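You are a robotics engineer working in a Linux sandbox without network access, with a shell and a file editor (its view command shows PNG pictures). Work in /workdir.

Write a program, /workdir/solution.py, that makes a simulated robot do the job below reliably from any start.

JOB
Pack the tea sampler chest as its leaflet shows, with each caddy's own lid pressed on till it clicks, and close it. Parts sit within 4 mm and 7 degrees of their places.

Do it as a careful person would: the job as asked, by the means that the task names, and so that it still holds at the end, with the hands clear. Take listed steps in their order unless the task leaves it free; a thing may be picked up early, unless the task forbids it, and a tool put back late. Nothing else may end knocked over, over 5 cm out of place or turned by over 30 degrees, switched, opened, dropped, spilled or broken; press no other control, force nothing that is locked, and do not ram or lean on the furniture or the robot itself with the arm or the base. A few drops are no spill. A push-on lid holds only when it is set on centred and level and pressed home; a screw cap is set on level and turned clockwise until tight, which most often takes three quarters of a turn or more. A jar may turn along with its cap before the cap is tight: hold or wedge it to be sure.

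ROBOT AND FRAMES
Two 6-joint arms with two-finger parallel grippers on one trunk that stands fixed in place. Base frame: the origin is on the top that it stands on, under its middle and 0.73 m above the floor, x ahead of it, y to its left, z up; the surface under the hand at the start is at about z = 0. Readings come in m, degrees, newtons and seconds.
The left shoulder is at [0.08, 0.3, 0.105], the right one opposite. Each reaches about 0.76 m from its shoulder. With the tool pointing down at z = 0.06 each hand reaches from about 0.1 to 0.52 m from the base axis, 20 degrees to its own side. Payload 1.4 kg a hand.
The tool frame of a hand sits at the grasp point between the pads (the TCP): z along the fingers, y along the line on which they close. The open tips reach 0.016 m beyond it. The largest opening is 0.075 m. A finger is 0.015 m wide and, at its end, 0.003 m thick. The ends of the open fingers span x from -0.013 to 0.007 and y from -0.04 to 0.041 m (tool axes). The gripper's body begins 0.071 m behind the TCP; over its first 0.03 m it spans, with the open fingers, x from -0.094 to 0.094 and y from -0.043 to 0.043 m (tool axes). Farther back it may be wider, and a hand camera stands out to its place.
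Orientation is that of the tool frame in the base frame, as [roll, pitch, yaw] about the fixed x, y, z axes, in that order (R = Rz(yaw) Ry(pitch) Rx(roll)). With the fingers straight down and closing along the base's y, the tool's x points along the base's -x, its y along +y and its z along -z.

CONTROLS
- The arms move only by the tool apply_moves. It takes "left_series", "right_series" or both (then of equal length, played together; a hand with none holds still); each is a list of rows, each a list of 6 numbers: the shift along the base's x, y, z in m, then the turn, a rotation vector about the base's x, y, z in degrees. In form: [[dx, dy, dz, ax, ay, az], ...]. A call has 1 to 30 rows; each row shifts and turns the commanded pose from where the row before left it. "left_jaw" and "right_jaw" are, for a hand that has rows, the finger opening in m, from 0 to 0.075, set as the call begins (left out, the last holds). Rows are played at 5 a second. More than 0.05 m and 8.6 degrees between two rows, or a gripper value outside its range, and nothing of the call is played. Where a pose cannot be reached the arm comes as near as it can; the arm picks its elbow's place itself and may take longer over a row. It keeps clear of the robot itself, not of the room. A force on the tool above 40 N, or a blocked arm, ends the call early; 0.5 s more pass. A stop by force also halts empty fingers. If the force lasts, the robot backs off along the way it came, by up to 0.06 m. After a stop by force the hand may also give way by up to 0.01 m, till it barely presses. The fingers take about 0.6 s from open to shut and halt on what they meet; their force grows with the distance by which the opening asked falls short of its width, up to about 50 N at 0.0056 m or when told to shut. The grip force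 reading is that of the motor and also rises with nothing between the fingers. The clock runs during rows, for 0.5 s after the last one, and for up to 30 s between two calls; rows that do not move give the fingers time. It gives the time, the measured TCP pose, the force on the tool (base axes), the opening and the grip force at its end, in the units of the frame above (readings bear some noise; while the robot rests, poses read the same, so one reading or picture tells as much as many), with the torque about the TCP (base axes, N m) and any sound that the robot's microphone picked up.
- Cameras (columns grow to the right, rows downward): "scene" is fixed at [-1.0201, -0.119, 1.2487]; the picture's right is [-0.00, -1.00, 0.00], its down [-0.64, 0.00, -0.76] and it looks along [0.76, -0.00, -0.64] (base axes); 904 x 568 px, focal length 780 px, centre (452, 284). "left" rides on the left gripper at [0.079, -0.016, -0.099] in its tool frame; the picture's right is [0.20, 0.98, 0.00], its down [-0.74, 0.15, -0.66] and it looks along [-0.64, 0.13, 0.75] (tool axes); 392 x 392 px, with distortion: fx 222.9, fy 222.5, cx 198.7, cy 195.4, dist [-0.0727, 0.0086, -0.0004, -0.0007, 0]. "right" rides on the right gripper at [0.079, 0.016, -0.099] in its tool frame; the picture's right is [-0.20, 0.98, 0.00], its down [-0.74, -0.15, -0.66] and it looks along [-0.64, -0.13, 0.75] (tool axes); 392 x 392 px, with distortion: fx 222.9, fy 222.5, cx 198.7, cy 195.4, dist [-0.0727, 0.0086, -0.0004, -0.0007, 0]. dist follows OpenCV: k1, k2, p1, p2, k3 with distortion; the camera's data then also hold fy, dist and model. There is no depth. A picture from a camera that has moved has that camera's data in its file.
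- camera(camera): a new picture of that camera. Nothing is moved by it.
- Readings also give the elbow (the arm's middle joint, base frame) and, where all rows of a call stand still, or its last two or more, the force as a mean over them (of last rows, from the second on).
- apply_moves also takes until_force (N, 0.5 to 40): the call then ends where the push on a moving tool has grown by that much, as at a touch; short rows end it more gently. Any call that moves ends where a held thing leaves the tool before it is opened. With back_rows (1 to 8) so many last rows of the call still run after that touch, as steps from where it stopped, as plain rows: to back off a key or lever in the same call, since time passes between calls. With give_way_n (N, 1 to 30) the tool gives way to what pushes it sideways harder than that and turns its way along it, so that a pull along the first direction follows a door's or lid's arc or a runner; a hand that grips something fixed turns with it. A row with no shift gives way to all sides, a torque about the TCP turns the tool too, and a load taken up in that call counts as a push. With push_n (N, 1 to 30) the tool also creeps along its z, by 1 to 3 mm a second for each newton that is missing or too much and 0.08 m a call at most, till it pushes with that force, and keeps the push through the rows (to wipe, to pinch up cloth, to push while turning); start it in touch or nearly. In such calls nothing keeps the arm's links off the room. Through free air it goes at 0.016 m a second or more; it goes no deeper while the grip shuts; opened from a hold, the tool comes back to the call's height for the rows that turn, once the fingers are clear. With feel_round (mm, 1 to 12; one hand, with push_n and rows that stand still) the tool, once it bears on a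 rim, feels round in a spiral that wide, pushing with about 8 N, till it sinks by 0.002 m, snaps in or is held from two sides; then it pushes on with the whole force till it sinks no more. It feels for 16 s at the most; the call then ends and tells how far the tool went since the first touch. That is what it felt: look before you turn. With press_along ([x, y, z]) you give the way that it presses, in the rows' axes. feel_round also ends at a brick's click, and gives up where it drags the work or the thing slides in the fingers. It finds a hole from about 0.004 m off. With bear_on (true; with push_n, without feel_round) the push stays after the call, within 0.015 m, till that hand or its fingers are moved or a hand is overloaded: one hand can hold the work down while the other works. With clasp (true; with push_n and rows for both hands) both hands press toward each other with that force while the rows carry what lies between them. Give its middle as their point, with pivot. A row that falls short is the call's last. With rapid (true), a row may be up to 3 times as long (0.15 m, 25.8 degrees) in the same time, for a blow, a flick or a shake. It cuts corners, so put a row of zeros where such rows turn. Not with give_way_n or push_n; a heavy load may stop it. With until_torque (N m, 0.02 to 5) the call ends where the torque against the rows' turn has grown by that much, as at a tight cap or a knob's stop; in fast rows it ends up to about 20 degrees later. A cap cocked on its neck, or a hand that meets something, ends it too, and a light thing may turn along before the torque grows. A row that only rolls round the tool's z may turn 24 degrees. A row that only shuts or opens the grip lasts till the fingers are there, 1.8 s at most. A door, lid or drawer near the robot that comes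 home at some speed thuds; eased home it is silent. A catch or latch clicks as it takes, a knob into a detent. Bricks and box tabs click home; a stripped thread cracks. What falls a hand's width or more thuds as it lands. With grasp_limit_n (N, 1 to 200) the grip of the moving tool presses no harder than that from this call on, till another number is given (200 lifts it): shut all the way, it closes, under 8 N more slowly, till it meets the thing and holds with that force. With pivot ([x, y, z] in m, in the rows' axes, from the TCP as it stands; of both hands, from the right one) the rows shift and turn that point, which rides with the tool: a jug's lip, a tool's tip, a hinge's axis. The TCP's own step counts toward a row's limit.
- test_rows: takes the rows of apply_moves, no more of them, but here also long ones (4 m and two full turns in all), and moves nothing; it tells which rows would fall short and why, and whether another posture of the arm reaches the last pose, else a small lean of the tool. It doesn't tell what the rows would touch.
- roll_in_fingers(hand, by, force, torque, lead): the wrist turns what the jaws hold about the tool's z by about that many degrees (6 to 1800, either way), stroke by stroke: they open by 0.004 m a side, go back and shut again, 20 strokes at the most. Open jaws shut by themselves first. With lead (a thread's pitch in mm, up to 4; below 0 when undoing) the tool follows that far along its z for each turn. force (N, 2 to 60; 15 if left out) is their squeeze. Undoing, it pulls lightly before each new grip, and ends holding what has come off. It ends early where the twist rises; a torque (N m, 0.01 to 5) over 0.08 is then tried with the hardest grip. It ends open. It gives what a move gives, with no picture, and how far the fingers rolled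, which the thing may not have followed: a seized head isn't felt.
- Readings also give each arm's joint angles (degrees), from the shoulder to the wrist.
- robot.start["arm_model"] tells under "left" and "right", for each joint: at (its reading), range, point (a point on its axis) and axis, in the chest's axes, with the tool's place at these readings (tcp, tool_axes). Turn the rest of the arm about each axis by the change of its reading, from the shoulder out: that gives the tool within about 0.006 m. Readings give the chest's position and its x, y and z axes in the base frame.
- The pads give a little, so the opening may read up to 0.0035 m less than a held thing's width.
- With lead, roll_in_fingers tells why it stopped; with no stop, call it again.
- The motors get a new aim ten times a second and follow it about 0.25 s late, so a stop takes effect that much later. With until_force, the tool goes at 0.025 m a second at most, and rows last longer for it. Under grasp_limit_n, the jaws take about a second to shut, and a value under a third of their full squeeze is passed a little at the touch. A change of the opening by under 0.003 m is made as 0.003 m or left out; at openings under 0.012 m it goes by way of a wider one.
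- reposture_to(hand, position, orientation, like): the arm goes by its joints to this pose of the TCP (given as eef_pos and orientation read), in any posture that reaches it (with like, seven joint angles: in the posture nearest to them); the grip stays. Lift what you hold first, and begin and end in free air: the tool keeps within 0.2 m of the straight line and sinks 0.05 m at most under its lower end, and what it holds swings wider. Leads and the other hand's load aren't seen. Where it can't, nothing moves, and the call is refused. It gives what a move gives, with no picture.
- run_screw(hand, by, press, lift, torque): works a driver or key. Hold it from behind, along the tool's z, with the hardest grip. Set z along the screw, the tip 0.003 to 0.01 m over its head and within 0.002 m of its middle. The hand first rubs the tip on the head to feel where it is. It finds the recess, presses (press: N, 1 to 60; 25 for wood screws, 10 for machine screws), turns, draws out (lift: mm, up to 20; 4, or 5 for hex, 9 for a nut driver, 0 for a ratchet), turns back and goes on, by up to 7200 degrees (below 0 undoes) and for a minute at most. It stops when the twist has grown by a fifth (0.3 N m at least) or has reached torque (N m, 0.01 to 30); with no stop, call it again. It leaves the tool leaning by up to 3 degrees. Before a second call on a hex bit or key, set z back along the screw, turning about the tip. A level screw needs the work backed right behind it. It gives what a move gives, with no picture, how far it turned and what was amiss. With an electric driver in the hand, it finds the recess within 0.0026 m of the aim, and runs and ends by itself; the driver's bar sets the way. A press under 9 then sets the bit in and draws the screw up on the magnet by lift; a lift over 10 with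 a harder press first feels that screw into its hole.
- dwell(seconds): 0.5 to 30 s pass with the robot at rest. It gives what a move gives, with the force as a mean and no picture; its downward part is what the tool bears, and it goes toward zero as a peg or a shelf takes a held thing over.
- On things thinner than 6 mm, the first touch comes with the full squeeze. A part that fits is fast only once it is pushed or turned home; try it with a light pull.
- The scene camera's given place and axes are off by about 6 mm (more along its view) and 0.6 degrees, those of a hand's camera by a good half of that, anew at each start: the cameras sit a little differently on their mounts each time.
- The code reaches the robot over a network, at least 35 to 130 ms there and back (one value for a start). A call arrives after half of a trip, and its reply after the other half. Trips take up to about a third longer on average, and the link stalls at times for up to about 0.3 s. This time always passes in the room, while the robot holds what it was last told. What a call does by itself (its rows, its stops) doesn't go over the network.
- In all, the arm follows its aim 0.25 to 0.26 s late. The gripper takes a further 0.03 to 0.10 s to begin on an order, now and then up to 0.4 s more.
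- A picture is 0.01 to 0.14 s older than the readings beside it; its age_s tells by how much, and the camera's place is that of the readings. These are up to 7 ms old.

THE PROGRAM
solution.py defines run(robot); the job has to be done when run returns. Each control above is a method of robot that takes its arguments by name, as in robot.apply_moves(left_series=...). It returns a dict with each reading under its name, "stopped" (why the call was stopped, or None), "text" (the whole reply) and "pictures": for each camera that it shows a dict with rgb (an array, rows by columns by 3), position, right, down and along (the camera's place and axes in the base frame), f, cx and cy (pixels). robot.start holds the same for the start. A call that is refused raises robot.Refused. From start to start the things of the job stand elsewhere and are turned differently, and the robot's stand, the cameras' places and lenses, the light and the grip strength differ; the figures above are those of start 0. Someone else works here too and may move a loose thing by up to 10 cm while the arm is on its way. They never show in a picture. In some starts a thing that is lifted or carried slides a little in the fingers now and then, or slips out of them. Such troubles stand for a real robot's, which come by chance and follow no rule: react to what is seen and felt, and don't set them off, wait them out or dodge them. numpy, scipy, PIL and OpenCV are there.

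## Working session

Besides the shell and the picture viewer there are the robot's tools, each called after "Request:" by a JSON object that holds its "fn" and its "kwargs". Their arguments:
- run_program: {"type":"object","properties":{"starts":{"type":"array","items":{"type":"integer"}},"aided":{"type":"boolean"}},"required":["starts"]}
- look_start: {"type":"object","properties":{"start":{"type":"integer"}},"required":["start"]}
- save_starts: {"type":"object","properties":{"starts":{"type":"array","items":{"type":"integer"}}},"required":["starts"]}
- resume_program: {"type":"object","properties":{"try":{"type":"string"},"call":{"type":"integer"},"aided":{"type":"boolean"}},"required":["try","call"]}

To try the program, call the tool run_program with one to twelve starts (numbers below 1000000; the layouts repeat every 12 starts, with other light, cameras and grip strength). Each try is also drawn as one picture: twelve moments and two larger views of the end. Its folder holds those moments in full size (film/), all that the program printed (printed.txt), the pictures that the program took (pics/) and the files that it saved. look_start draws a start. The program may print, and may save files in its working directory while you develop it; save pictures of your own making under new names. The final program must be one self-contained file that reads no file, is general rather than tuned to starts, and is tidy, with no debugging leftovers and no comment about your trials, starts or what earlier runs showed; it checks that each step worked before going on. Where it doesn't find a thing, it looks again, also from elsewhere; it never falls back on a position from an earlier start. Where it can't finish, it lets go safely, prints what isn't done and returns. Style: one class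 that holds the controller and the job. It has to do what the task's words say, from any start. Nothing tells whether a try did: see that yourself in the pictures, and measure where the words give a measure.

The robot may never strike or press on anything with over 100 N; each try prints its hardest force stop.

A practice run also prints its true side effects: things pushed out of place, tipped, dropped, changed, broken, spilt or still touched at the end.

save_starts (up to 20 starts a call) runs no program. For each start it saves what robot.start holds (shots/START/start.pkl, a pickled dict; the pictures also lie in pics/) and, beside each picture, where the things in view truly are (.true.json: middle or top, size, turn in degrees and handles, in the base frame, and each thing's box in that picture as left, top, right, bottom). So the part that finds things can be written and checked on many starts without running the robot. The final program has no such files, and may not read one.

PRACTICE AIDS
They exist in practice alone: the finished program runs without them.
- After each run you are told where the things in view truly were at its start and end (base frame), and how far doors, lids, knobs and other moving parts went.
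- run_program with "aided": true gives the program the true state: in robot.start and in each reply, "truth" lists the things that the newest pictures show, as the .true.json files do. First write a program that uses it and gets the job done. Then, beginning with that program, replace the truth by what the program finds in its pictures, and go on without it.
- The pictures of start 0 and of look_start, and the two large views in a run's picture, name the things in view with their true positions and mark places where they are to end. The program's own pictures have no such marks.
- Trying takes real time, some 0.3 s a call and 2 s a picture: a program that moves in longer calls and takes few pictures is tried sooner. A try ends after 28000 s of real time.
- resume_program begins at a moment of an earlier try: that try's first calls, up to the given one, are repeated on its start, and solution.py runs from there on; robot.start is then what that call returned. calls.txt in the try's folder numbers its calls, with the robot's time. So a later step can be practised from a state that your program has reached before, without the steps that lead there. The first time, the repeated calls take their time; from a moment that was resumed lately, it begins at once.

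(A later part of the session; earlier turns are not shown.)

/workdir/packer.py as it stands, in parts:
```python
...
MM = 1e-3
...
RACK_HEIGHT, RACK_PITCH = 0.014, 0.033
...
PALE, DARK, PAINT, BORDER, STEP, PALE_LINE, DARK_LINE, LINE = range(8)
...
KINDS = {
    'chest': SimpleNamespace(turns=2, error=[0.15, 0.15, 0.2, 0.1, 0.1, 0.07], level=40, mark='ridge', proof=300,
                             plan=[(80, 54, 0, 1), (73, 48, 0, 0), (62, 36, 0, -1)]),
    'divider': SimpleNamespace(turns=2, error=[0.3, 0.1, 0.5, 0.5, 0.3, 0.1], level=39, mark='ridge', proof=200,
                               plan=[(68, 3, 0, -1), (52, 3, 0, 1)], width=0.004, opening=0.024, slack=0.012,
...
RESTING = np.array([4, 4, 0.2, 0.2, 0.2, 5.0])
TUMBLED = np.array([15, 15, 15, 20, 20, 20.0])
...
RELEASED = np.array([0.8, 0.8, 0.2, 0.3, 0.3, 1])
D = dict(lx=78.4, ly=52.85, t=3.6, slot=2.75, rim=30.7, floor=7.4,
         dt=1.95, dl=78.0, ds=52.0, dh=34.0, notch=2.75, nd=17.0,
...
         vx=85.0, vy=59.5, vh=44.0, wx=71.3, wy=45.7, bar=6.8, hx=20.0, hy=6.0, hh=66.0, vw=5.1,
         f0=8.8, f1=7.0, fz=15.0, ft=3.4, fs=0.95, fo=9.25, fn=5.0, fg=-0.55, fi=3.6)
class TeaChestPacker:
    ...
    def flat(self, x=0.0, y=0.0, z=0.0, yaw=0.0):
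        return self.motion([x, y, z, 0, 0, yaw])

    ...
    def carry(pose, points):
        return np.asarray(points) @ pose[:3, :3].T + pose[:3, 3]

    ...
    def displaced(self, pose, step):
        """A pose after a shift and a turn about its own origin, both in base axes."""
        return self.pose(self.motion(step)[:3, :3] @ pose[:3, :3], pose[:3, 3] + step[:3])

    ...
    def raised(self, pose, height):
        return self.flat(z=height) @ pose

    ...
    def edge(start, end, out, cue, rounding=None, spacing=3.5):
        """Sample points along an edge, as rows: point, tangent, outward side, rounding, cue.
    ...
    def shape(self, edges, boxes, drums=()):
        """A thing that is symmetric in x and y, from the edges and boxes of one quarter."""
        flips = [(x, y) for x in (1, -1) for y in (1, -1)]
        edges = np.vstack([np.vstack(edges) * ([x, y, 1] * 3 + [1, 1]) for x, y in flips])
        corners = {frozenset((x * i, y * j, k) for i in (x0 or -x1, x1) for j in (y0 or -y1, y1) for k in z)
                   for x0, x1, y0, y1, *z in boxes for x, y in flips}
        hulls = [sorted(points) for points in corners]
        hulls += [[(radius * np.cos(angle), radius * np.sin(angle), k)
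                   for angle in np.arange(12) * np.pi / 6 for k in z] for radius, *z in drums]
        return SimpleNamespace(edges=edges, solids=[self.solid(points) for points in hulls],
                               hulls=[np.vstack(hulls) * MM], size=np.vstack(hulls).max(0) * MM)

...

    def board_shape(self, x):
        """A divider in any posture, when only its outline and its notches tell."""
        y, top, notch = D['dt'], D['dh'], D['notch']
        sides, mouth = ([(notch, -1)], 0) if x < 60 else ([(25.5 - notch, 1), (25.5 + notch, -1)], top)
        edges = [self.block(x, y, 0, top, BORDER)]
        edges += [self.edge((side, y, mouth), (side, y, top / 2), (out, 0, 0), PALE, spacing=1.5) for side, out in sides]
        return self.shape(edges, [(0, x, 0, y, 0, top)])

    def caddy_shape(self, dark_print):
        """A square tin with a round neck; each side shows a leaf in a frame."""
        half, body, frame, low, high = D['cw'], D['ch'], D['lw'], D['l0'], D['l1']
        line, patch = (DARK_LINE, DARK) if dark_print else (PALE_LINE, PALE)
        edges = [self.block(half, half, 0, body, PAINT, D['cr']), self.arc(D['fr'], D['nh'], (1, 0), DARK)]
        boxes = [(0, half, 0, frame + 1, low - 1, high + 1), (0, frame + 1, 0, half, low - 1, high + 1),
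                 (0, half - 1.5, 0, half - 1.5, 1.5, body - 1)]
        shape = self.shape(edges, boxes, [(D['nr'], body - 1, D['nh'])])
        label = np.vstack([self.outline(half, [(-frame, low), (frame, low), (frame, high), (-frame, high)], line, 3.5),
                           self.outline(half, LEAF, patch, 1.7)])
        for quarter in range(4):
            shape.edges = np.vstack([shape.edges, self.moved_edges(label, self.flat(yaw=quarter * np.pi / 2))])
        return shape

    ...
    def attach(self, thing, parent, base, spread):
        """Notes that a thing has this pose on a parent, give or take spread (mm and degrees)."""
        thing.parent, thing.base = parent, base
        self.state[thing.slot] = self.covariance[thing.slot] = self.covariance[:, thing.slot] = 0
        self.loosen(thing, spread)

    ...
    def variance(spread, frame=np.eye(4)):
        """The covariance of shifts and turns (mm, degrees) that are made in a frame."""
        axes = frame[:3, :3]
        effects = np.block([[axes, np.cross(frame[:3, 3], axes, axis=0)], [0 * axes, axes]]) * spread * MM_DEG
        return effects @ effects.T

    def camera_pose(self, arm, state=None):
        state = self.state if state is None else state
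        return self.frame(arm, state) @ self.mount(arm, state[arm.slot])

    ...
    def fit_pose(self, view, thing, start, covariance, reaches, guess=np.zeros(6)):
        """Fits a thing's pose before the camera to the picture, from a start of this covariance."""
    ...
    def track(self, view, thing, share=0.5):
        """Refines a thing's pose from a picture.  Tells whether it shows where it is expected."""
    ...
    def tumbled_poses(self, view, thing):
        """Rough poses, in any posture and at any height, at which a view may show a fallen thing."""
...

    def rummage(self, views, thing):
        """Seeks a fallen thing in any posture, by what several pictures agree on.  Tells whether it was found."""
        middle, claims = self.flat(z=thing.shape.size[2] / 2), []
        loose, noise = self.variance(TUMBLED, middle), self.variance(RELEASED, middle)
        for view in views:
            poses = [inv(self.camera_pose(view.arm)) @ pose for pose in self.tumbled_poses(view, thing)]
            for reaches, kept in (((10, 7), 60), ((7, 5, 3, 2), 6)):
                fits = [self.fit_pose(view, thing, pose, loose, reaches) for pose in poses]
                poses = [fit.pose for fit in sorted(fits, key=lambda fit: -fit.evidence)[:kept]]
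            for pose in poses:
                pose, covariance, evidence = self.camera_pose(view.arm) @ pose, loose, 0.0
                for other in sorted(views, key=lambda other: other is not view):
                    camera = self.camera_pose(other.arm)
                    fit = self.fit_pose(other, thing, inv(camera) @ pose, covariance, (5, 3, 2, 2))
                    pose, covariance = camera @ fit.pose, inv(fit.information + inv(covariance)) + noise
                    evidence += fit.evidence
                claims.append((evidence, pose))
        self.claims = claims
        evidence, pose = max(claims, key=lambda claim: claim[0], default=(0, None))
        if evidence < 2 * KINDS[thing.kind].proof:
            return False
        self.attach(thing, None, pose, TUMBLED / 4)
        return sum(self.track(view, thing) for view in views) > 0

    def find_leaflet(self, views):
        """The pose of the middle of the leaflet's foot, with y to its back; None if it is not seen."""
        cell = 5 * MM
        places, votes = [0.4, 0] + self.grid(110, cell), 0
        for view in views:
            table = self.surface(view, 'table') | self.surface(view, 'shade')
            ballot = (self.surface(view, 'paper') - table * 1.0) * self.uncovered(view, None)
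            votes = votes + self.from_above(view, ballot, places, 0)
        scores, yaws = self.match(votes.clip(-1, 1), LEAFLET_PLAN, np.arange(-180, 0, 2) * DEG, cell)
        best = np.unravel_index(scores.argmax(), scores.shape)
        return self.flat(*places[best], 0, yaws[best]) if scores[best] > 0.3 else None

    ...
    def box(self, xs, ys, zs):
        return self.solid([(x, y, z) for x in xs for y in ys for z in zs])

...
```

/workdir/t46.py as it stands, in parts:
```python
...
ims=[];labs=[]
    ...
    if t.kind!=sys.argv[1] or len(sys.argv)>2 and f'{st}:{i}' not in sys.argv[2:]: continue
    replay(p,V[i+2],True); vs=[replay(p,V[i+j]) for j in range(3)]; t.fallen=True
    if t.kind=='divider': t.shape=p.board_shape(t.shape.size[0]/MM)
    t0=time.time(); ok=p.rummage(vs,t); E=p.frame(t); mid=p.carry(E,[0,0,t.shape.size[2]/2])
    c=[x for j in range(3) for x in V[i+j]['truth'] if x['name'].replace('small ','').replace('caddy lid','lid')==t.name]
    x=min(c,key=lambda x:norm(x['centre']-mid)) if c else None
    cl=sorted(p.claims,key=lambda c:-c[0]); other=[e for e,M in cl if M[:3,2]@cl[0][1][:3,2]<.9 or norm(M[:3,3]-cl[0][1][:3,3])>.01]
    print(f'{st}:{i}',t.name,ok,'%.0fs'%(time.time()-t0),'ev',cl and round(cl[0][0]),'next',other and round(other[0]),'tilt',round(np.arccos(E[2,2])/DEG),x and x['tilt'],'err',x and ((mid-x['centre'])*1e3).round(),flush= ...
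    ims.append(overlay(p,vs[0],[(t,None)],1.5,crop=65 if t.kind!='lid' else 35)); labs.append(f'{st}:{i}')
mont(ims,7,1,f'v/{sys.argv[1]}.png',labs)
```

View /workdir/v/divider.png

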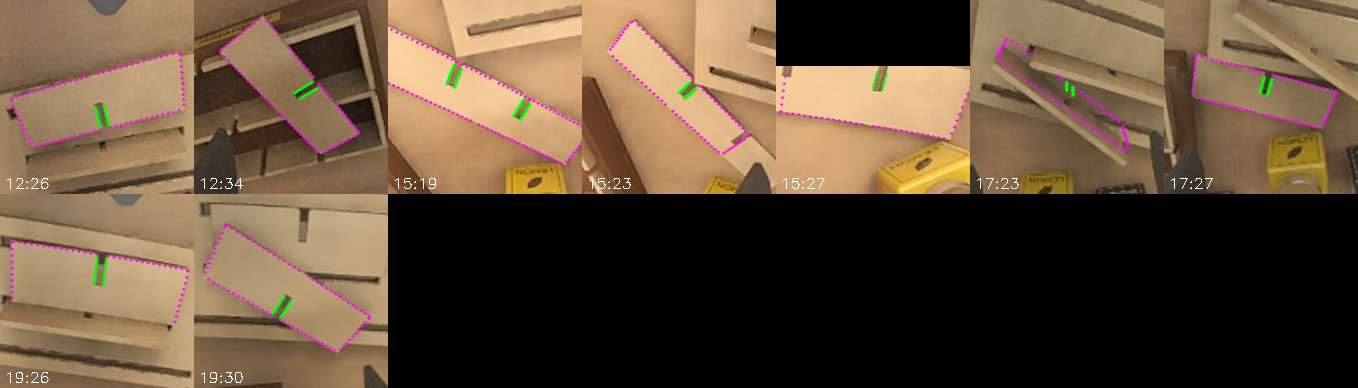

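```bash
cd /workdir && python - <<'E'
s=open('packer.py').read()
def rep(a,b,n=1):
    global s
    assert s.count(a)==n,(a,s.count(a))
    s=s.replace(a,b)
i=s.index("    def board_shape"); j=s.index("    def caddy_shape")
s=s[:i]+'''    def board_shape(self, x):
        """A divider in any posture: the border and notches of a face; a thin flange hides the other face."""
        y, top, notch = D['dt'], D['dh'], D['notch']
        sides, mouth = ([(notch, -1)], 0) if x < 60 else ([(25.5 - notch, 1), (25.5 + notch, -1)], top)
        edges = [self.edge((0, y, top), (x, y, top), (0, 1, 1), BORDER),
                 self.edge((0, y, 0), (x, y, 0), (0, 1, -1), BORDER),
                 self.edge((x, y, 0), (x, y, top), (1, 1, 0), BORDER)]
        edges += [self.edge((side, y, mouth), (side, y, top / 2), (out, 0, 0), PALE, spacing=1.5)
                  for side, out in sides]
        return self.shape(edges, [(0, x, 0, y, 0, top), (0, x + 3, 0, 0.3, -3, top + 3)])

'''+s[j:]
rep("hulls=[np.vstack(hulls) * MM], size=np.vstack(hulls).max(0) * MM)","hulls=[np.vstack(hulls) * MM], size=np.vstack(hulls).max(0) * MM)")
rep('''        return self.shape(edges, [(0, x, 0, y, 0, top), (0, x + 3, 0, 0.3, -3, top + 3)])''','''        shape = self.shape(edges, [(0, x, 0, y, 0, top)])
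        shape.solids.append(self.box((-x - 3, x + 3), (-0.3, 0.3), (-3, top + 3)))
        return shape''')
i=s.index("    def rummage"); j=s.index("    def find_leaflet")
s=s[:i]+'''    def settled(self, thing, pose):
        """The nearest pose in which a thing lies flat on the table or on the rack."""
        middle = self.flat(z=thing.shape.size[2] / 2)
        axis = max((*pose[:3, :3].T, *-pose[:3, :3].T), key=lambda axis: axis[2])
        turn = np.cross(axis, [0, 0, 1]) / np.sinc(np.arccos(min(axis[2], 1)) / np.pi)
        pose = self.displaced(pose @ middle, np.r_[0, 0, 0, turn]) @ inv(middle)
        lowest = self.carry(pose, thing.shape.hulls[0])[:, 2].min()
        return self.raised(pose, RACK_HEIGHT * (lowest > RACK_HEIGHT / 2) - lowest)

    def weigh(self, views, thing, pose, spread):
        """Fits a pose, give or take spread in base axes, to several pictures in turn and sums up the evidence."""
        middle = self.pose(pose[:3, :3].T, [0, 0, thing.shape.size[2] / 2])
        covariance, evidence = self.variance(spread, middle), 0.0
        for view in views:
            camera, covariance = self.camera_pose(view.arm), covariance + self.variance(RELEASED, middle)
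            fit = self.fit_pose(view, thing, inv(camera) @ pose, covariance, (5, 3, 2, 2))
            pose, covariance = camera @ fit.pose, inv(fit.information + inv(covariance))
            evidence += fit.evidence
        return SimpleNamespace(pose=pose, evidence=evidence)

    def rummage(self, views, thing):
        """Seeks a fallen thing in any posture, by what several pictures agree on.  Tells whether it was found."""
        loose, claims = self.variance(TUMBLED, self.flat(z=thing.shape.size[2] / 2)), []
        for view in views:
            camera, order = self.camera_pose(view.arm), sorted(views, key=lambda other: other is not view)
            poses = [inv(camera) @ pose for pose in self.tumbled_poses(view, thing)]
            for reaches, kept in (((10, 7), 60), ((7, 5, 3, 2), 8)):
                fits = [self.fit_pose(view, thing, pose, loose, reaches) for pose in poses]
                poses = [fit.pose for fit in sorted(fits, key=lambda fit: -fit.evidence)[:kept]]
            for pose in poses:
                free = self.weigh(order, thing, camera @ pose, TUMBLED)
                level = self.weigh(order, thing, self.settled(thing, free.pose), RESTING)
                claims += [(free.evidence, free.pose, TUMBLED / 4),
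                           (1.15 * level.evidence, self.settled(thing, level.pose), RESTING)]
        self.claims = claims
        evidence, pose, spread = max(claims, key=lambda claim: claim[0], default=(0, None, None))
        if evidence < 2 * KINDS[thing.kind].proof:
            return False
        self.attach(thing, None, pose, np.zeros(6))
        self.covariance[thing.slot, thing.slot] += self.variance(spread, self.pose(pose[:3, :3].T))
        return sum(self.track(view, thing) for view in views) > 0

'''+s[j:]
open('packer.py','w').write(s)
s=open('t46.py').read()
rep("[e for e,M in cl","[e for e,M,_ in cl")
rep("t.fallen=True\n","t.fallen=True\n    if (st,i) in((15,23),(15,27)):\n        u=p.dividers[0]; u.fallen=True; u.shape=p.board_shape(78); p.attach(u,None,LD,RESTING)\n")
rep("    ims.append(overlay","    if (st,i)==(15,19): LD=E\n    ims.append(overlay")
open('t46.py','w').write(s)
E
export OMP_NUM_THREADS=1; python t46.py lid > o1.txt & python t46.py divider; wait; cat o1.txt
```

```text
12:26 short divider True 29s ev 1210 next 893 tilt 90 90 err [ 8.  1. -0.]
12:34 short divider True 27s ev 611 next 546 tilt 90 90 err [5. 1. 1.]
15:19 long divider True 37s ev 1526 next 812 tilt 90 90 err [-6.  4. -0.]
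15:23 short divider True 32s ev 786 next 638 tilt 153 0 err [ 4. 20. 28.]
15:27 short divider True 29s ev 666 next 411 tilt 86 85 err [-7.  4. -0.]
17:23 short divider True 31s ev 502 next 477 tilt 123 0 err [158. 111.  -0.]
17:27 short divider True 30s ev 985 next 723 tilt 0 0 err [-13.  -2.   0.]
19:26 short divider True 29s ev 984 next 601 tilt 90 90 err [-1.  4. -0.]
19:30 short divider True 30s ev 1004 next 310 tilt 90 86 err [-0.  6. -3.]
12:54 red lid True 6s ev 449 next 115 tilt 148 148 err [ 9.  1. -2.]
12:59 purple lid True 3s ev 396 next [] tilt 180 180 err [ 8.  3. -0.]
12:64 blue lid False 0s ev [] next [] tilt 0 90 err [-259.  340.  -13.]
15:47 red lid True 5s ev 469 next 424 tilt 149 149 err [-4.  3. -1.]
15:52 purple lid True 4s ev 334 next 96 tilt 0 0 err [-5.  4. -0.]
15:57 green lid True 5s ev 899 next 238 tilt 0 0 err [-6.  2. -0.]
15:62 blue lid True 6s ev 329 next 219 tilt 0 0 err [-5.  4. -0.]
17:48 red lid True 6s ev 402 next 233 tilt 180 180 err [-19.  -7.  -0.]
17:53 purple lid True 5s ev 547 next 10 tilt 180 180 err [-17.  -6.  -0.]
17:58 yellow lid True 5s ev 293 next 203 tilt 0 0 err [-15.  -6.  -0.]
17:63 black lid True 6s ev 573 next -58 tilt 0 None err None
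19:50 green lid True 6s ev 396 next -137 tilt 19 23 err [ 0.  5. -1.]
19:55 blue lid True 6s ev 301 next 252 tilt 94 90 err [2. 7. 0.]
19:60 red lid True 4s ev 238 next [] tilt 180 180 err [ 0.  8. -0.]
19:65 black lid True 6s ev 534 next 172 tilt 0 None err None
```

View /workdir/v/divider.png

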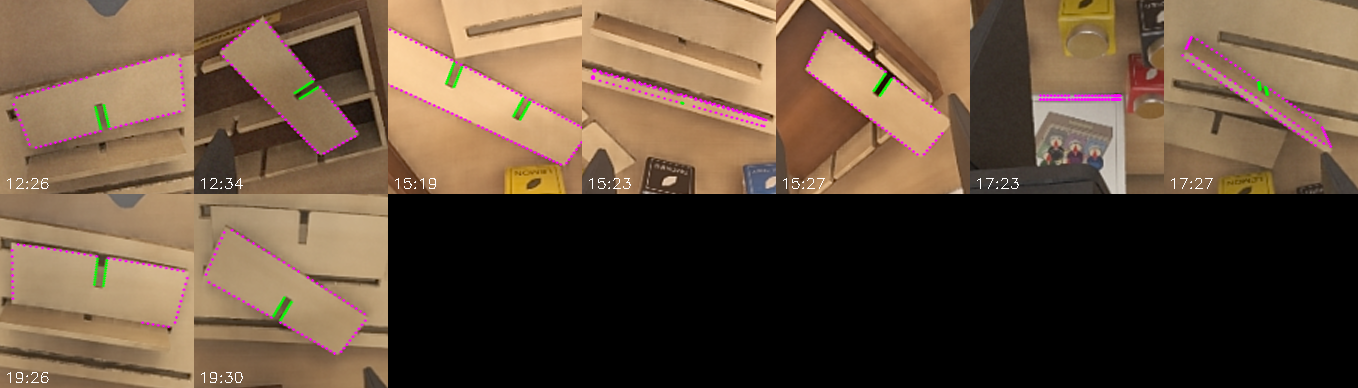

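```bash
cd /workdir && wc -l packer.py dev.py && sed -n 1,420p packer.py
```

```text
 1456 packer.py
  105 dev.py
 1561 total
"""Packs the tea sampler chest: dividers, caddies, caddy lids, chest lid.

Every part is located by fitting its edges in the pictures of a hand camera.  The same fits
calibrate the arms, whose readings are off by some millimetres and degrees.  Poses are 4 x 4
matrices in metres, shapes are written in millimetres.
"""
from types import SimpleNamespace

import cv2
import numpy as np
from numpy.linalg import inv, norm
from scipy.linalg import eigh
from scipy.spatial import ConvexHull
from scipy.spatial.transform import Rotation

MM = 1e-3
DEG = np.pi / 180
MM_DEG = np.array([MM] * 3 + [DEG] * 3)

# Arm: joint limits, dead band from friction and stiffness (N m / rad) of the six joints.
LOWER = np.array([-140, -84, 12, -85, -80, -114]) * DEG
UPPER = np.array([140, 112, 170, 85.5, 80, 114]) * DEG
DEAD_BAND = np.array([0.12, 0.6, 0.45, 0.3, 0.2, 0.3]) * DEG
DRIFT = np.array([3, 3, 3, 0.7, 0.7, 0.7]) * MM_DEG
STIFFNESS = np.array([80, 80, 80, 10, 10, 10.0])
WRIST_TO_TCP = np.array([0.044, 0, 0.1663])
TRAVEL_HEIGHT = 0.088
PINCH = 0.009
OUT_OF_REACH = -1000
LEAFLET_LEAN, WALL_BEHIND = 26 * DEG, 135
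# Posts of the hands, by direction from the arm's foot (degrees, to its inner side) and distance.
PARKED = {'right': (-15, 0.2, 0.125), 'left': (5, 0.14, 0.125)}
SWEEP = {'right': (-60, 70), 'left': (5, 70)}
SURVEY = {'right': [(10, 0.35, 0), (-15, 0.35, 0), (-38, 0.33, 0), (-20, 0.18, 0), (20, 0.18, 0),
                    (60, 0.17, 0), (62, 0.31, 0), (35, 0.31, 0)],
          'left': [(20, 0.17, 0), (60, 0.17, 0), (55, 0.28, 0)]}
# Views of the chest: distance before its middle, turn of the hand (None: facing it), height and tilt.
CHEST_VIEWS = [(0.06, None, 0.12, 0), (0, -85, 0.1, 0), (0, 0, 0.14, 0), (0, 85, 0.1, 0), (0.03, None, 0.09, 25)]
RACK_HEIGHT, RACK_PITCH = 0.014, 0.033
FINGERS_DOWN = np.diag([-1.0, 1, -1])
CAMERA_MOUNT = {'right': [79, 16.2, -99.2, -29.48, -36.24, 96.78],
                'left': [79, -16.2, -99.2, -34.36, -27.96, 74.73]}

# Calibration of an arm, in mm and degrees: joint offsets, sag of joints 2 to 5, play of joint 1,
# shift and turn of the camera on its mount, of the arm's foot, and of the tool in this posture.
CALIBRATION = np.r_[np.zeros(6), 0.38, 0.35, -0.9, -0.8, 0.12, np.zeros(10), -0.4, np.zeros(7)]
CALIBRATION_SPREAD = np.r_[0.7, 0.7, 0.7, 2.5, 2, 2.5, 0.2, 0.3, 0.3, 0.4, 0.03,
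                           3, 3, 3, 0.3, 0.3, 0.3, 3, 3, 2, 0.2, 0.3, 0.5,
                           0.4, 0.4, 0.4, 0.1, 0.1, 0.1]

# How an edge shows: its inner side is paler, darker or painted, it is any step, or a thin line.
PALE, DARK, PAINT, BORDER, STEP, PALE_LINE, DARK_LINE, LINE = range(8)
# The paints in RGB, in a light in which the table looks like TABLE.
TABLE = np.array([160, 120, 82.0])
PAINTS = {'red': [170, 42, 38], 'yellow': [176, 136, 26], 'green': [66, 102, 40],
          'blue': [52, 84, 134], 'purple': [104, 42, 92], 'black': [50, 42, 40]}
SURFACES = {'table': TABLE, 'shade': [110, 82, 58], 'wood': [84, 47, 28], 'paper': [165, 152, 145],
            **PAINTS, 'blue side': [98, 102, 122]}
# The leaflet's plan: each caddy's cell, in mm in the chest's frame, whose plate faces -y.
CELLS = {'red': (-51, 25.5), 'yellow': (0, 25.5), 'green': (51, 25.5),
         'blue': (-51, -25.5), 'purple': (0, -25.5), 'black': (51, -25.5)}
# The kinds of things.  turns: like positions in a full turn; error: how well a fit tells the pose
# (mm, degrees); level and plan: the height at which it is sought from above, and nested rectangles
# (half length, half width, sign) in which its mark is or is not expected there.
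KINDS = {
    'chest': SimpleNamespace(turns=2, error=[0.15, 0.15, 0.2, 0.1, 0.1, 0.07], level=40, mark='ridge', proof=300,
                             plan=[(80, 54, 0, 1), (73, 48, 0, 0), (62, 36, 0, -1)]),
    'divider': SimpleNamespace(turns=2, error=[0.3, 0.1, 0.5, 0.5, 0.3, 0.1], level=39, mark='ridge', proof=200,
                               plan=[(68, 3, 0, -1), (52, 3, 0, 1)], width=0.004, opening=0.024, slack=0.012,
                               slip=[1.5, 0.3, 4, 1, 6, 0.7], pinch=0.022, force=40, hover=0.04, lift=0.045, steepest=20),
    'caddy': SimpleNamespace(turns=4, postures=250, error=[0.4, 0.4, 0.7, 1, 1, 0.7], level=33, mark=None, proof=85,
                             plan=[(45, 45, 0, -1), (34, 34, 0, 0), (24, 24, 0, 1)], width=0.044, opening=0.066, slack=0.004,
                             slip=[0.7, 0.3, 4, 0.7, 3.5, 0.7], pinch=0.0415, force=40, hover=0.04, lift=0.065, steepest=20),
    'lid': SimpleNamespace(turns=24, postures=50, error=[0.3, 0.3, 0.8, 2, 2, 1], level=11, mark=None, proof=50,
                           plan=[(32, 32, 0, -1), (24, 24, 0, 0), (17, 17, 0, 1)], width=0.04, opening=0.06, slack=0.005,
                           slip=[0.7, 0.3, 2, 1, 4, 0.7], pinch=0.0095, force=35, hover=0.035, lift=0.028, steepest=25),
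    'cover': SimpleNamespace(turns=2, postures=250, error=[0.3, 0.3, 0.4, 0.2, 0.2, 0.1], level=30, mark='wood', proof=300,
                             plan=[(115, 90, 0, -1), (95, 70, 0, 0), (85, 60, 0, 1)], width=0.012, opening=0.04, slack=0.015,
                             slip=[1.5, 0.3, 4, 1, 6, 0.7], pinch=0.055, force=50, hover=0.035, lift=0.05, steepest=35),
    'jaws': SimpleNamespace(turns=1, slip=np.zeros(6), error=[0.4, 0.3, 0.5, 0.5, 0.5, 0.5])}
LEAF = [(5.6, 35.3), (0.2, 33.4), (-5, 27.2), (-5.2, 19.1), (0.2, 21), (5.4, 27.2)]
LEAFLET_PLAN = [(250, 40, 0, -1), (210, 20, 20, 1)]
# How far a thing may have shifted unnoticed: on the table, and in the fingers.
RESTING = np.array([4, 4, 0.2, 0.2, 0.2, 5.0])
TUMBLED = np.array([15, 15, 15, 20, 20, 20.0])
GRIPPED = np.array([1, 0.3, 1, 0.5, 1, 0.3])
SEATED = np.array([1.5, 1.5, 0.1, 0.2, 0.2, 2])
RELEASED = np.array([0.8, 0.8, 0.2, 0.3, 0.3, 1])
D = dict(lx=78.4, ly=52.85, t=3.6, slot=2.75, rim=30.7, floor=7.4,
         dt=1.95, dl=78.0, ds=52.0, dh=34.0, notch=2.75, nd=17.0,
         cw=21.9, cr=3.0, ch=46.5, nr=17.0, nh=55.3, fr=15.4, lw=17.6, l0=4.8, l1=41.0,
         cap=20.0, caph=13.7, capr=1.0, ring=14.2, lin=17.6,
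         vx=85.0, vy=59.5, vh=44.0, wx=71.3, wy=45.7, bar=6.8, hx=20.0, hy=6.0, hh=66.0, vw=5.1,
         f0=8.8, f1=7.0, fz=15.0, ft=3.4, fs=0.95, fo=9.25, fn=5.0, fg=-0.55, fi=3.6)


class TeaChestPacker:
    """The controller of the two arms, and the job."""

    def __init__(self, robot):
        self.robot, self.heard, self.chance = robot, '', np.random.default_rng(0)
        self.state = np.zeros(0)
        self.covariance = np.zeros((0, 0))
        self.arms = {}
        for side, sign in (('right', 1), ('left', -1)):
            self.arms[side] = SimpleNamespace(
                side=side, sign=sign, foot=np.array([0.06, -0.3 * sign]), joints=None, play=0.0, held=None, parked=False,
                heading=np.zeros(6), last_look=np.zeros(6),
                slot=self.add_unknowns(CALIBRATION, CALIBRATION_SPREAD))
        self.right, self.left = self.arms['right'], self.arms['left']
        self.take_readings(robot.start)
        for arm in self.arms.values():
            arm.command = self.forward(arm, arm.joints)
        self.things, self.nothing = [], self.add_unknowns(np.zeros(6), np.zeros(6))
        self.chest = self.add_thing('chest', 'chest', self.chest_shape())
        self.dividers = [self.add_thing('long divider', 'divider', self.divider_shape(D['dl']))]
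        self.dividers += [self.add_thing('short divider', 'divider', self.divider_shape(D['ds']))
                          for _ in range(2)]
        self.caddies = {colour: self.add_thing(colour + ' caddy', 'caddy', self.caddy_shape(colour == 'yellow'), colour)
                        for colour in CELLS}
        self.lids = {colour: self.add_thing(colour + ' lid', 'lid', self.lid_shape(), colour)
                     for colour in CELLS}
        self.cover = self.add_thing('chest lid', 'cover', self.cover_shape())
        self.fixtures = [self.box((-22, 22), (-22, 22), (0, 900)), self.box((-50, 50), (-50, 50), (0, 70))]
        self.fixtures += [self.box((-10, 120), (y - 100, y + 100), (0, 25)) for y in (-300, 300)]

    # ------------------------------------------------------------------ poses

    @staticmethod
    def pose(rotation=np.eye(3), position=(0, 0, 0)):
        result = np.eye(4)
        result[:3, :3], result[:3, 3] = rotation, position
        return result

    def motion(self, vector):
        """The pose of a shift followed by a rotation vector."""
        vector = np.asarray(vector, float)
        return self.pose(cv2.Rodrigues(vector[3:])[0], vector[:3])

    @staticmethod
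    def vector(pose):
        return np.r_[pose[:3, 3], Rotation.from_matrix(pose[:3, :3]).as_rotvec()]

    def flat(self, x=0.0, y=0.0, z=0.0, yaw=0.0):
        return self.motion([x, y, z, 0, 0, yaw])

    @staticmethod
    def carry(pose, points):
        return np.asarray(points) @ pose[:3, :3].T + pose[:3, 3]

    @staticmethod
    def yaw_of(pose):
        return np.arctan2(pose[1, 0], pose[0, 0])

    @staticmethod
    def turn(axis, angle):
        return cv2.Rodrigues(np.eye(3)[axis] * angle)[0]

    def hand_pose(self, position, yaw, tilt=0.0):
        """Fingers down, the camera looking along yaw; a tilt points the fingers that way too."""
        return self.pose(self.turn(2, yaw) @ self.turn(1, -tilt) @ FINGERS_DOWN, position)

    # ------------------------------------------------------------------ arm model

    def forward(self, arm, joints):
        """The tool's pose by the arm's drawing."""
        forearm = joints[1] + joints[2] - np.pi / 2
        pitch = forearm + joints[3] - np.pi / 2
        out = (0.02 + 0.264 * np.sin(joints[1]) + 0.245 * np.cos(forearm)
               + 0.06 * np.sin(forearm) - 0.074 * np.sin(pitch))
        height = (0.105 + 0.264 * np.cos(joints[1]) - 0.245 * np.sin(forearm)
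                  + 0.06 * np.cos(forearm) - 0.074 * np.cos(pitch))
        wrist = [0.06 + out * np.cos(joints[0]), -0.3 * arm.sign + out * np.sin(joints[0]), height]
        rotation = (self.turn(2, joints[0]) @ self.turn(1, pitch) @ self.turn(0, joints[4])
                    @ self.turn(2, joints[5]) @ FINGERS_DOWN)
        return self.pose(rotation, wrist + rotation @ WRIST_TO_TCP)

    def inverse(self, arm, pose):
        """The joints for a pose by the arm's drawing, whatever their limits."""
        x, y, z = pose[:3, 3] - pose[:3, :3] @ WRIST_TO_TCP - [0.06, -0.3 * arm.sign, 0.105]
        azimuth = np.arctan2(y, x)
        local = self.turn(2, -azimuth) @ pose[:3, :3] @ FINGERS_DOWN
        pitch = np.arctan2(local[0, 2], local[2, 2])
        out, up = np.hypot(x, y) - 0.02 + 0.074 * np.sin(pitch), z + 0.074 * np.cos(pitch)
        span, lower, upper = np.hypot(out, up), np.hypot(0.245, 0.06), 0.264
        at_shoulder = np.arccos(np.clip((upper**2 + span**2 - lower**2) / (2 * upper * span), -1, 1))
        at_elbow = np.arccos(np.clip((upper**2 + lower**2 - span**2) / (2 * upper * lower), -1, 1))
        shoulder = np.arctan2(out, up) - at_shoulder
        elbow = np.pi - at_elbow + np.arctan2(0.06, 0.245)
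        return np.array([azimuth, shoulder, elbow, pitch - shoulder - elbow + np.pi,
                         -np.arcsin(local[1, 2]), np.arctan2(local[1, 0], local[1, 1])])

    def jacobian(self, arm, joints):
        here = self.forward(arm, joints)
        return np.array([self.difference(self.forward(arm, joints + step), here) / 1e-6
                         for step in 1e-6 * np.eye(6)]).T

    @staticmethod
    def difference(pose, origin):
        """Shift and rotation vector from origin to pose, in base axes."""
        turn = Rotation.from_matrix(pose[:3, :3] @ origin[:3, :3].T).as_rotvec()
        return np.r_[pose[:3, 3] - origin[:3, 3], turn]

    def displaced(self, pose, step):
        """A pose after a shift and a turn about its own origin, both in base axes."""
        return self.pose(self.motion(step)[:3, :3] @ pose[:3, :3], pose[:3, 3] + step[:3])

    @staticmethod
    def joint_errors(calibration, joints, play):
        """How far the links stand from their motors' readings."""
        loads = [np.sin(joints[1]), np.cos(joints[1] + joints[2] - 1.81) - 1,
                 -np.sin(joints[1:4].sum()), np.sin(joints[4])]
        return (calibration[:6] + np.r_[-calibration[10] * play, calibration[6:10] * loads, 0]) * DEG

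    def tool(self, arm, joints=None, calibration=None):
        """The tool's true pose, as far as the arm is calibrated."""
        joints = arm.joints if joints is None else joints
        calibration = self.state[arm.slot] if calibration is None else calibration
        true_joints = joints + self.joint_errors(calibration, joints, arm.play)
        return (self.motion(calibration[17:23] * MM_DEG) @ self.forward(arm, true_joints)
                @ self.motion(calibration[23:] * MM_DEG))

    def mount(self, arm, calibration=None):
        """The camera's pose in the tool frame."""
        calibration = self.state[arm.slot] if calibration is None else calibration
        return (self.motion(CAMERA_MOUNT[arm.side] * MM_DEG)
                @ self.motion(calibration[11:17] * MM_DEG))

    def solve(self, arm, pose):
        """The joint readings at which the tool truly has this pose."""
        calibration = self.state[arm.slot]
        true_joints = self.inverse(arm, inv(self.motion(calibration[17:23] * MM_DEG)) @ pose
                                   @ inv(self.motion(calibration[23:] * MM_DEG)))
        joints = true_joints - self.joint_errors(calibration, true_joints, arm.play)
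        joints = true_joints - self.joint_errors(calibration, joints, arm.play)
        swing = joints[0] - arm.joints[0]
        if abs(swing) > 0.04 * DEG:
            joints[0] += (np.sign(swing) - arm.play) * calibration[10] * DEG
        return joints

    def margin(self, arm, pose):
        """The least distance of a joint from its limit at this pose; negative out of reach."""
        joints = self.solve(arm, pose)
        if joints[2] < 15 * DEG:
            return -1.0
        return min((joints - LOWER).min(), (UPPER - joints).min())

    # ------------------------------------------------------------------ motion

    def take_readings(self, reply):
        for side, arm in self.arms.items():
            raw = np.array(reply[side + '_joint angles'])[[0, 1, 3, 4, 5, 6]] * DEG
            joints = (raw - [0, 0, 0, 0, np.pi / 2, 0]) * [arm.sign, 1, 1, 1, -arm.sign, -arm.sign]
            turn = Rotation.from_euler('xyz', reply[side + '_orientation'], degrees=True)
            read = self.pose(turn.as_matrix(), reply[side + '_eef_pos'])
            weights = np.array([5, 5, 5, 1, 1, 1.0])
            rows = np.vstack([self.jacobian(arm, joints) * weights[:, None], np.eye(6)])
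            miss = np.r_[self.difference(read, self.forward(arm, joints)) * weights, np.zeros(6)]
            joints += np.linalg.lstsq(rows, miss, rcond=None)[0]
            if arm.joints is not None:
                arm.play = np.clip(arm.play + (joints[0] - arm.joints[0]) / (0.12 * DEG), -1, 1)
            arm.joints = joints
            arm.gap = reply[side + '_finger_gap']
            arm.force = np.array(reply.get(side + '_mean force', reply[side + '_ft_force']))
        self.reply = reply
        self.heard += str(reply.get('heard', ''))

    def play_rows(self, arm, commands, **options):
        """Sends joint commands as rows.  Tells whether all of them were played."""
        rows, last = [], arm.command
        for joints in commands:
            goal = self.forward(arm, joints)
            step = self.difference(goal, last)
            parts = int(max(norm(step[:3]) / 0.049, norm(step[3:]) / (8.5 * DEG))) + 1
            rows += [np.r_[step[:3], step[3:] / DEG] / parts] * parts
            last = goal
        for first in range(0, len(rows), 30):
            series = [row.tolist() for row in rows[first:first + 30]]
            reply = self.robot.apply_moves(**{arm.side + '_series': series}, **options)
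            self.take_readings(reply)
            if reply['stopped'] or any('hand' in key for key in reply):
                if arm.held:
                    self.take_readings(self.robot.dwell(seconds=1))
                arm.command = self.forward(arm, arm.joints)
                self.check_grip(arm)
                return False
        arm.command = last
        self.check_grip(arm)
        return True

    def check_grip(self, arm):
        """Raises LookupError if what the hand should hold is gone."""
        thing = arm.held
        if thing and arm.gap < 0.45 * KINDS[thing.kind].width:
            pose, arm.held = self.frame(thing), None
            self.attach(thing, None, self.flat(*pose[:2, 3], 0, self.yaw_of(pose)), RESTING)
            raise LookupError(f'the {thing.name} slipped out of the fingers')

    def follow(self, arm, path, touching=False, **options):
        """Leads the joints along a path, with the lead that their friction needs.

        The robot's own commanded pose drifts, which is made up for after each move in free air.
        """
        commands, last = [], arm.joints
        for joints in path:
            moving = np.abs(joints - last) > 0.03 * DEG
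            arm.heading = np.where(moving, np.sign(joints - last), arm.heading)
            last = np.where(moving, joints, last)
            commands.append(np.clip(joints + arm.heading * DEAD_BAND, LOWER - 2 * DEG, UPPER + 2 * DEG))
        done = self.play_rows(arm, commands, **options)
        if done and not touching:
            drift = self.difference(self.forward(arm, arm.joints + arm.heading * DEAD_BAND), arm.command)
            arm.command = self.displaced(arm.command, 0.4 * drift.clip(-DRIFT, DRIFT))
        return done

    def line(self, arm, start, goal, pace=0.02):
        """The joints along a straight line between two poses, by pace metres a row."""
        step = self.difference(goal, start)
        count = int(max(norm(step[:3]) / pace, norm(step[3:]) / (5 * DEG))) + 2
        shares = (1 - np.cos(np.pi * np.arange(1, count + 1) / count)) / 2
        return [self.solve(arm, self.displaced(start, step * share)) for share in shares]

    def swing(self, arm, start, goal):
        """The joints on an even turn between two poses, which takes the tool round the arm's foot."""
        first, last = self.solve(arm, start), self.solve(arm, goal)
        count = int(max(norm(goal[:3, 3] - start[:3, 3]) / 0.03, abs(last - first).max() / (6 * DEG))) + 2
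        shares = np.arange(1, count + 1) / count
        return [first + (last - first) * share for share in (shares + (1 - np.cos(np.pi * shares)) / 2) / 2]

    def move(self, arm, goal, pace=0.02, **options):
        return self.follow(arm, self.line(arm, self.tool(arm), goal, pace), **options)

    def leaned(self, arm, pose):
        """The pose, with the fingers pointed away from the arm's foot as far as the joints need."""
        outward = pose[:2, 3] - arm.foot
        axis = np.array([outward[1], -outward[0], 0]) / norm(outward)
        choices = [self.pose(cv2.Rodrigues(axis * lean * DEG)[0] @ pose[:3, :3], pose[:3, 3])
                   for lean in range(0, 64, 3)]
        return max(choices, key=lambda choice: min(self.margin(arm, choice), 2 * DEG))

    def raised(self, pose, height):
        return self.flat(z=height) @ pose

    def aloft(self, arm, pose):
        """The pose, raised and leaned till the fingers and what they hold are above all things."""
        points = self.carry(self.in_hand(arm), arm.held.shape.hulls[0]) if arm.held else [[0, 0, 0.016]]
        for _ in range(4):
            lack = TRAVEL_HEIGHT - self.carry(pose, points)[:, 2].min()
            if lack > 2 * MM:
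                pose = self.leaned(arm, self.raised(pose, lack))
        return pose

    def travel(self, arm, goal, **options):
        """Takes the tool over all things to a pose; nearer to the arm's foot if that leaves more room."""
        other = self.left if arm is self.right else self.right
        if not other.parked:
            self.park(other)
        arm.parked, start = False, self.tool(arm)
        step = self.difference(goal, start)
        if norm(step[:2]) < 0.012 and norm(step[3:]) < 10 * DEG:
            return self.move(arm, goal, **options)
        first, last = self.aloft(arm, start), self.aloft(arm, goal)
        inner = [self.post(arm, np.clip(azimuth, *SWEEP[arm.side]), np.clip(radius, 0.18, 0.28), 0.12)
                 for azimuth, radius in (self.bearing(arm, first), self.bearing(arm, last))]
        points, swings = self.hand_points(arm.gap), []
        for stops in ([first, last], [first, inner[0], last], [first, inner[1], last], [first, *inner, last]):
            swings.append([joints for leg in zip(stops, stops[1:]) for joints in self.swing(arm, *leg)])
        swing = max(swings, key=lambda swing: min(
            [0.005] + [self.room(self.tool(arm, joints), points, self.fixtures) for joints in swing[1:-1]]))
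        path = self.line(arm, start, first) if first is not start else []
        path += swing + (self.line(arm, last, goal) if last is not goal else [])
        return self.follow(arm, path, **options)

    def park(self, arm):
        other = self.left if arm is self.right else self.right
        was_parked, other.parked = other.parked, True
        self.travel(arm, self.post(arm, *PARKED[arm.side]))
        arm.parked, other.parked = True, was_parked

    def post(self, arm, azimuth, radius, height, turn=0):
        """A pose over the table, by its direction (degrees, to the arm's inner side) from the foot."""
        azimuth, turn = arm.sign * azimuth * DEG, arm.sign * turn * DEG
        place = arm.foot + radius * np.array([np.cos(azimuth), np.sin(azimuth)])
        tilt = np.arctan2(*-(self.in_hand(arm)[::2, 2][:2])) if arm.held else 0.0
        return self.aloft(arm, self.leaned(arm, self.hand_pose([*place, height], azimuth + turn, tilt)))

    def set_jaw(self, arm, opening, force=200):
        self.take_readings(self.robot.apply_moves(**{
            arm.side + '_series': [[0.0] * 6] * 3, arm.side + '_jaw': opening, 'grasp_limit_n': force}))

    # ------------------------------------------------------------------ shapes

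    @staticmethod
    def edge(start, end, out, cue, rounding=None, spacing=3.5):
        """Sample points along an edge, as rows: point, tangent, outward side, rounding, cue.

        An edge with a rounding, even of zero, counts only where it is part of the outline.
        """
        start, span = np.array(start, float), np.subtract(end, start)
        count = max(1, round(norm(span) / spacing - 0.7))
        rest = np.r_[span / norm(span), out / norm(out), -1 if rounding is None else rounding * MM, cue]
        points = start + np.outer(np.arange(1, count + 1) / (count + 1), span)
        return np.c_[points * MM, np.tile(rest, (count, 1))]

    def arc(self, radius, height, out, cue, rounding=None):
        """A quarter of a level circle; out gives the radial and the upward part."""
        rows = []
        for angle in np.arange(5, 90, 10) * DEG:
            radial, along = self.turn(2, angle).T[:2]
            point = radius * radial + [0, 0, height]
            rows.append(self.edge(point - along, point + along, out[0] * radial + [0, 0, out[1]],
                                  cue, rounding))
        return np.vstack(rows)

    def outline(self, x, corners, cue, spacing):
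        """The edges of a figure that is drawn anticlockwise, by y and z, on an upright face."""
        corners = np.c_[np.full(len(corners), x), corners]
        return np.vstack([self.edge(start, end, np.cross(end - start, [1, 0, 0]), cue, spacing=spacing)
                          for start, end in zip(corners, np.roll(corners, -1, 0))])
```

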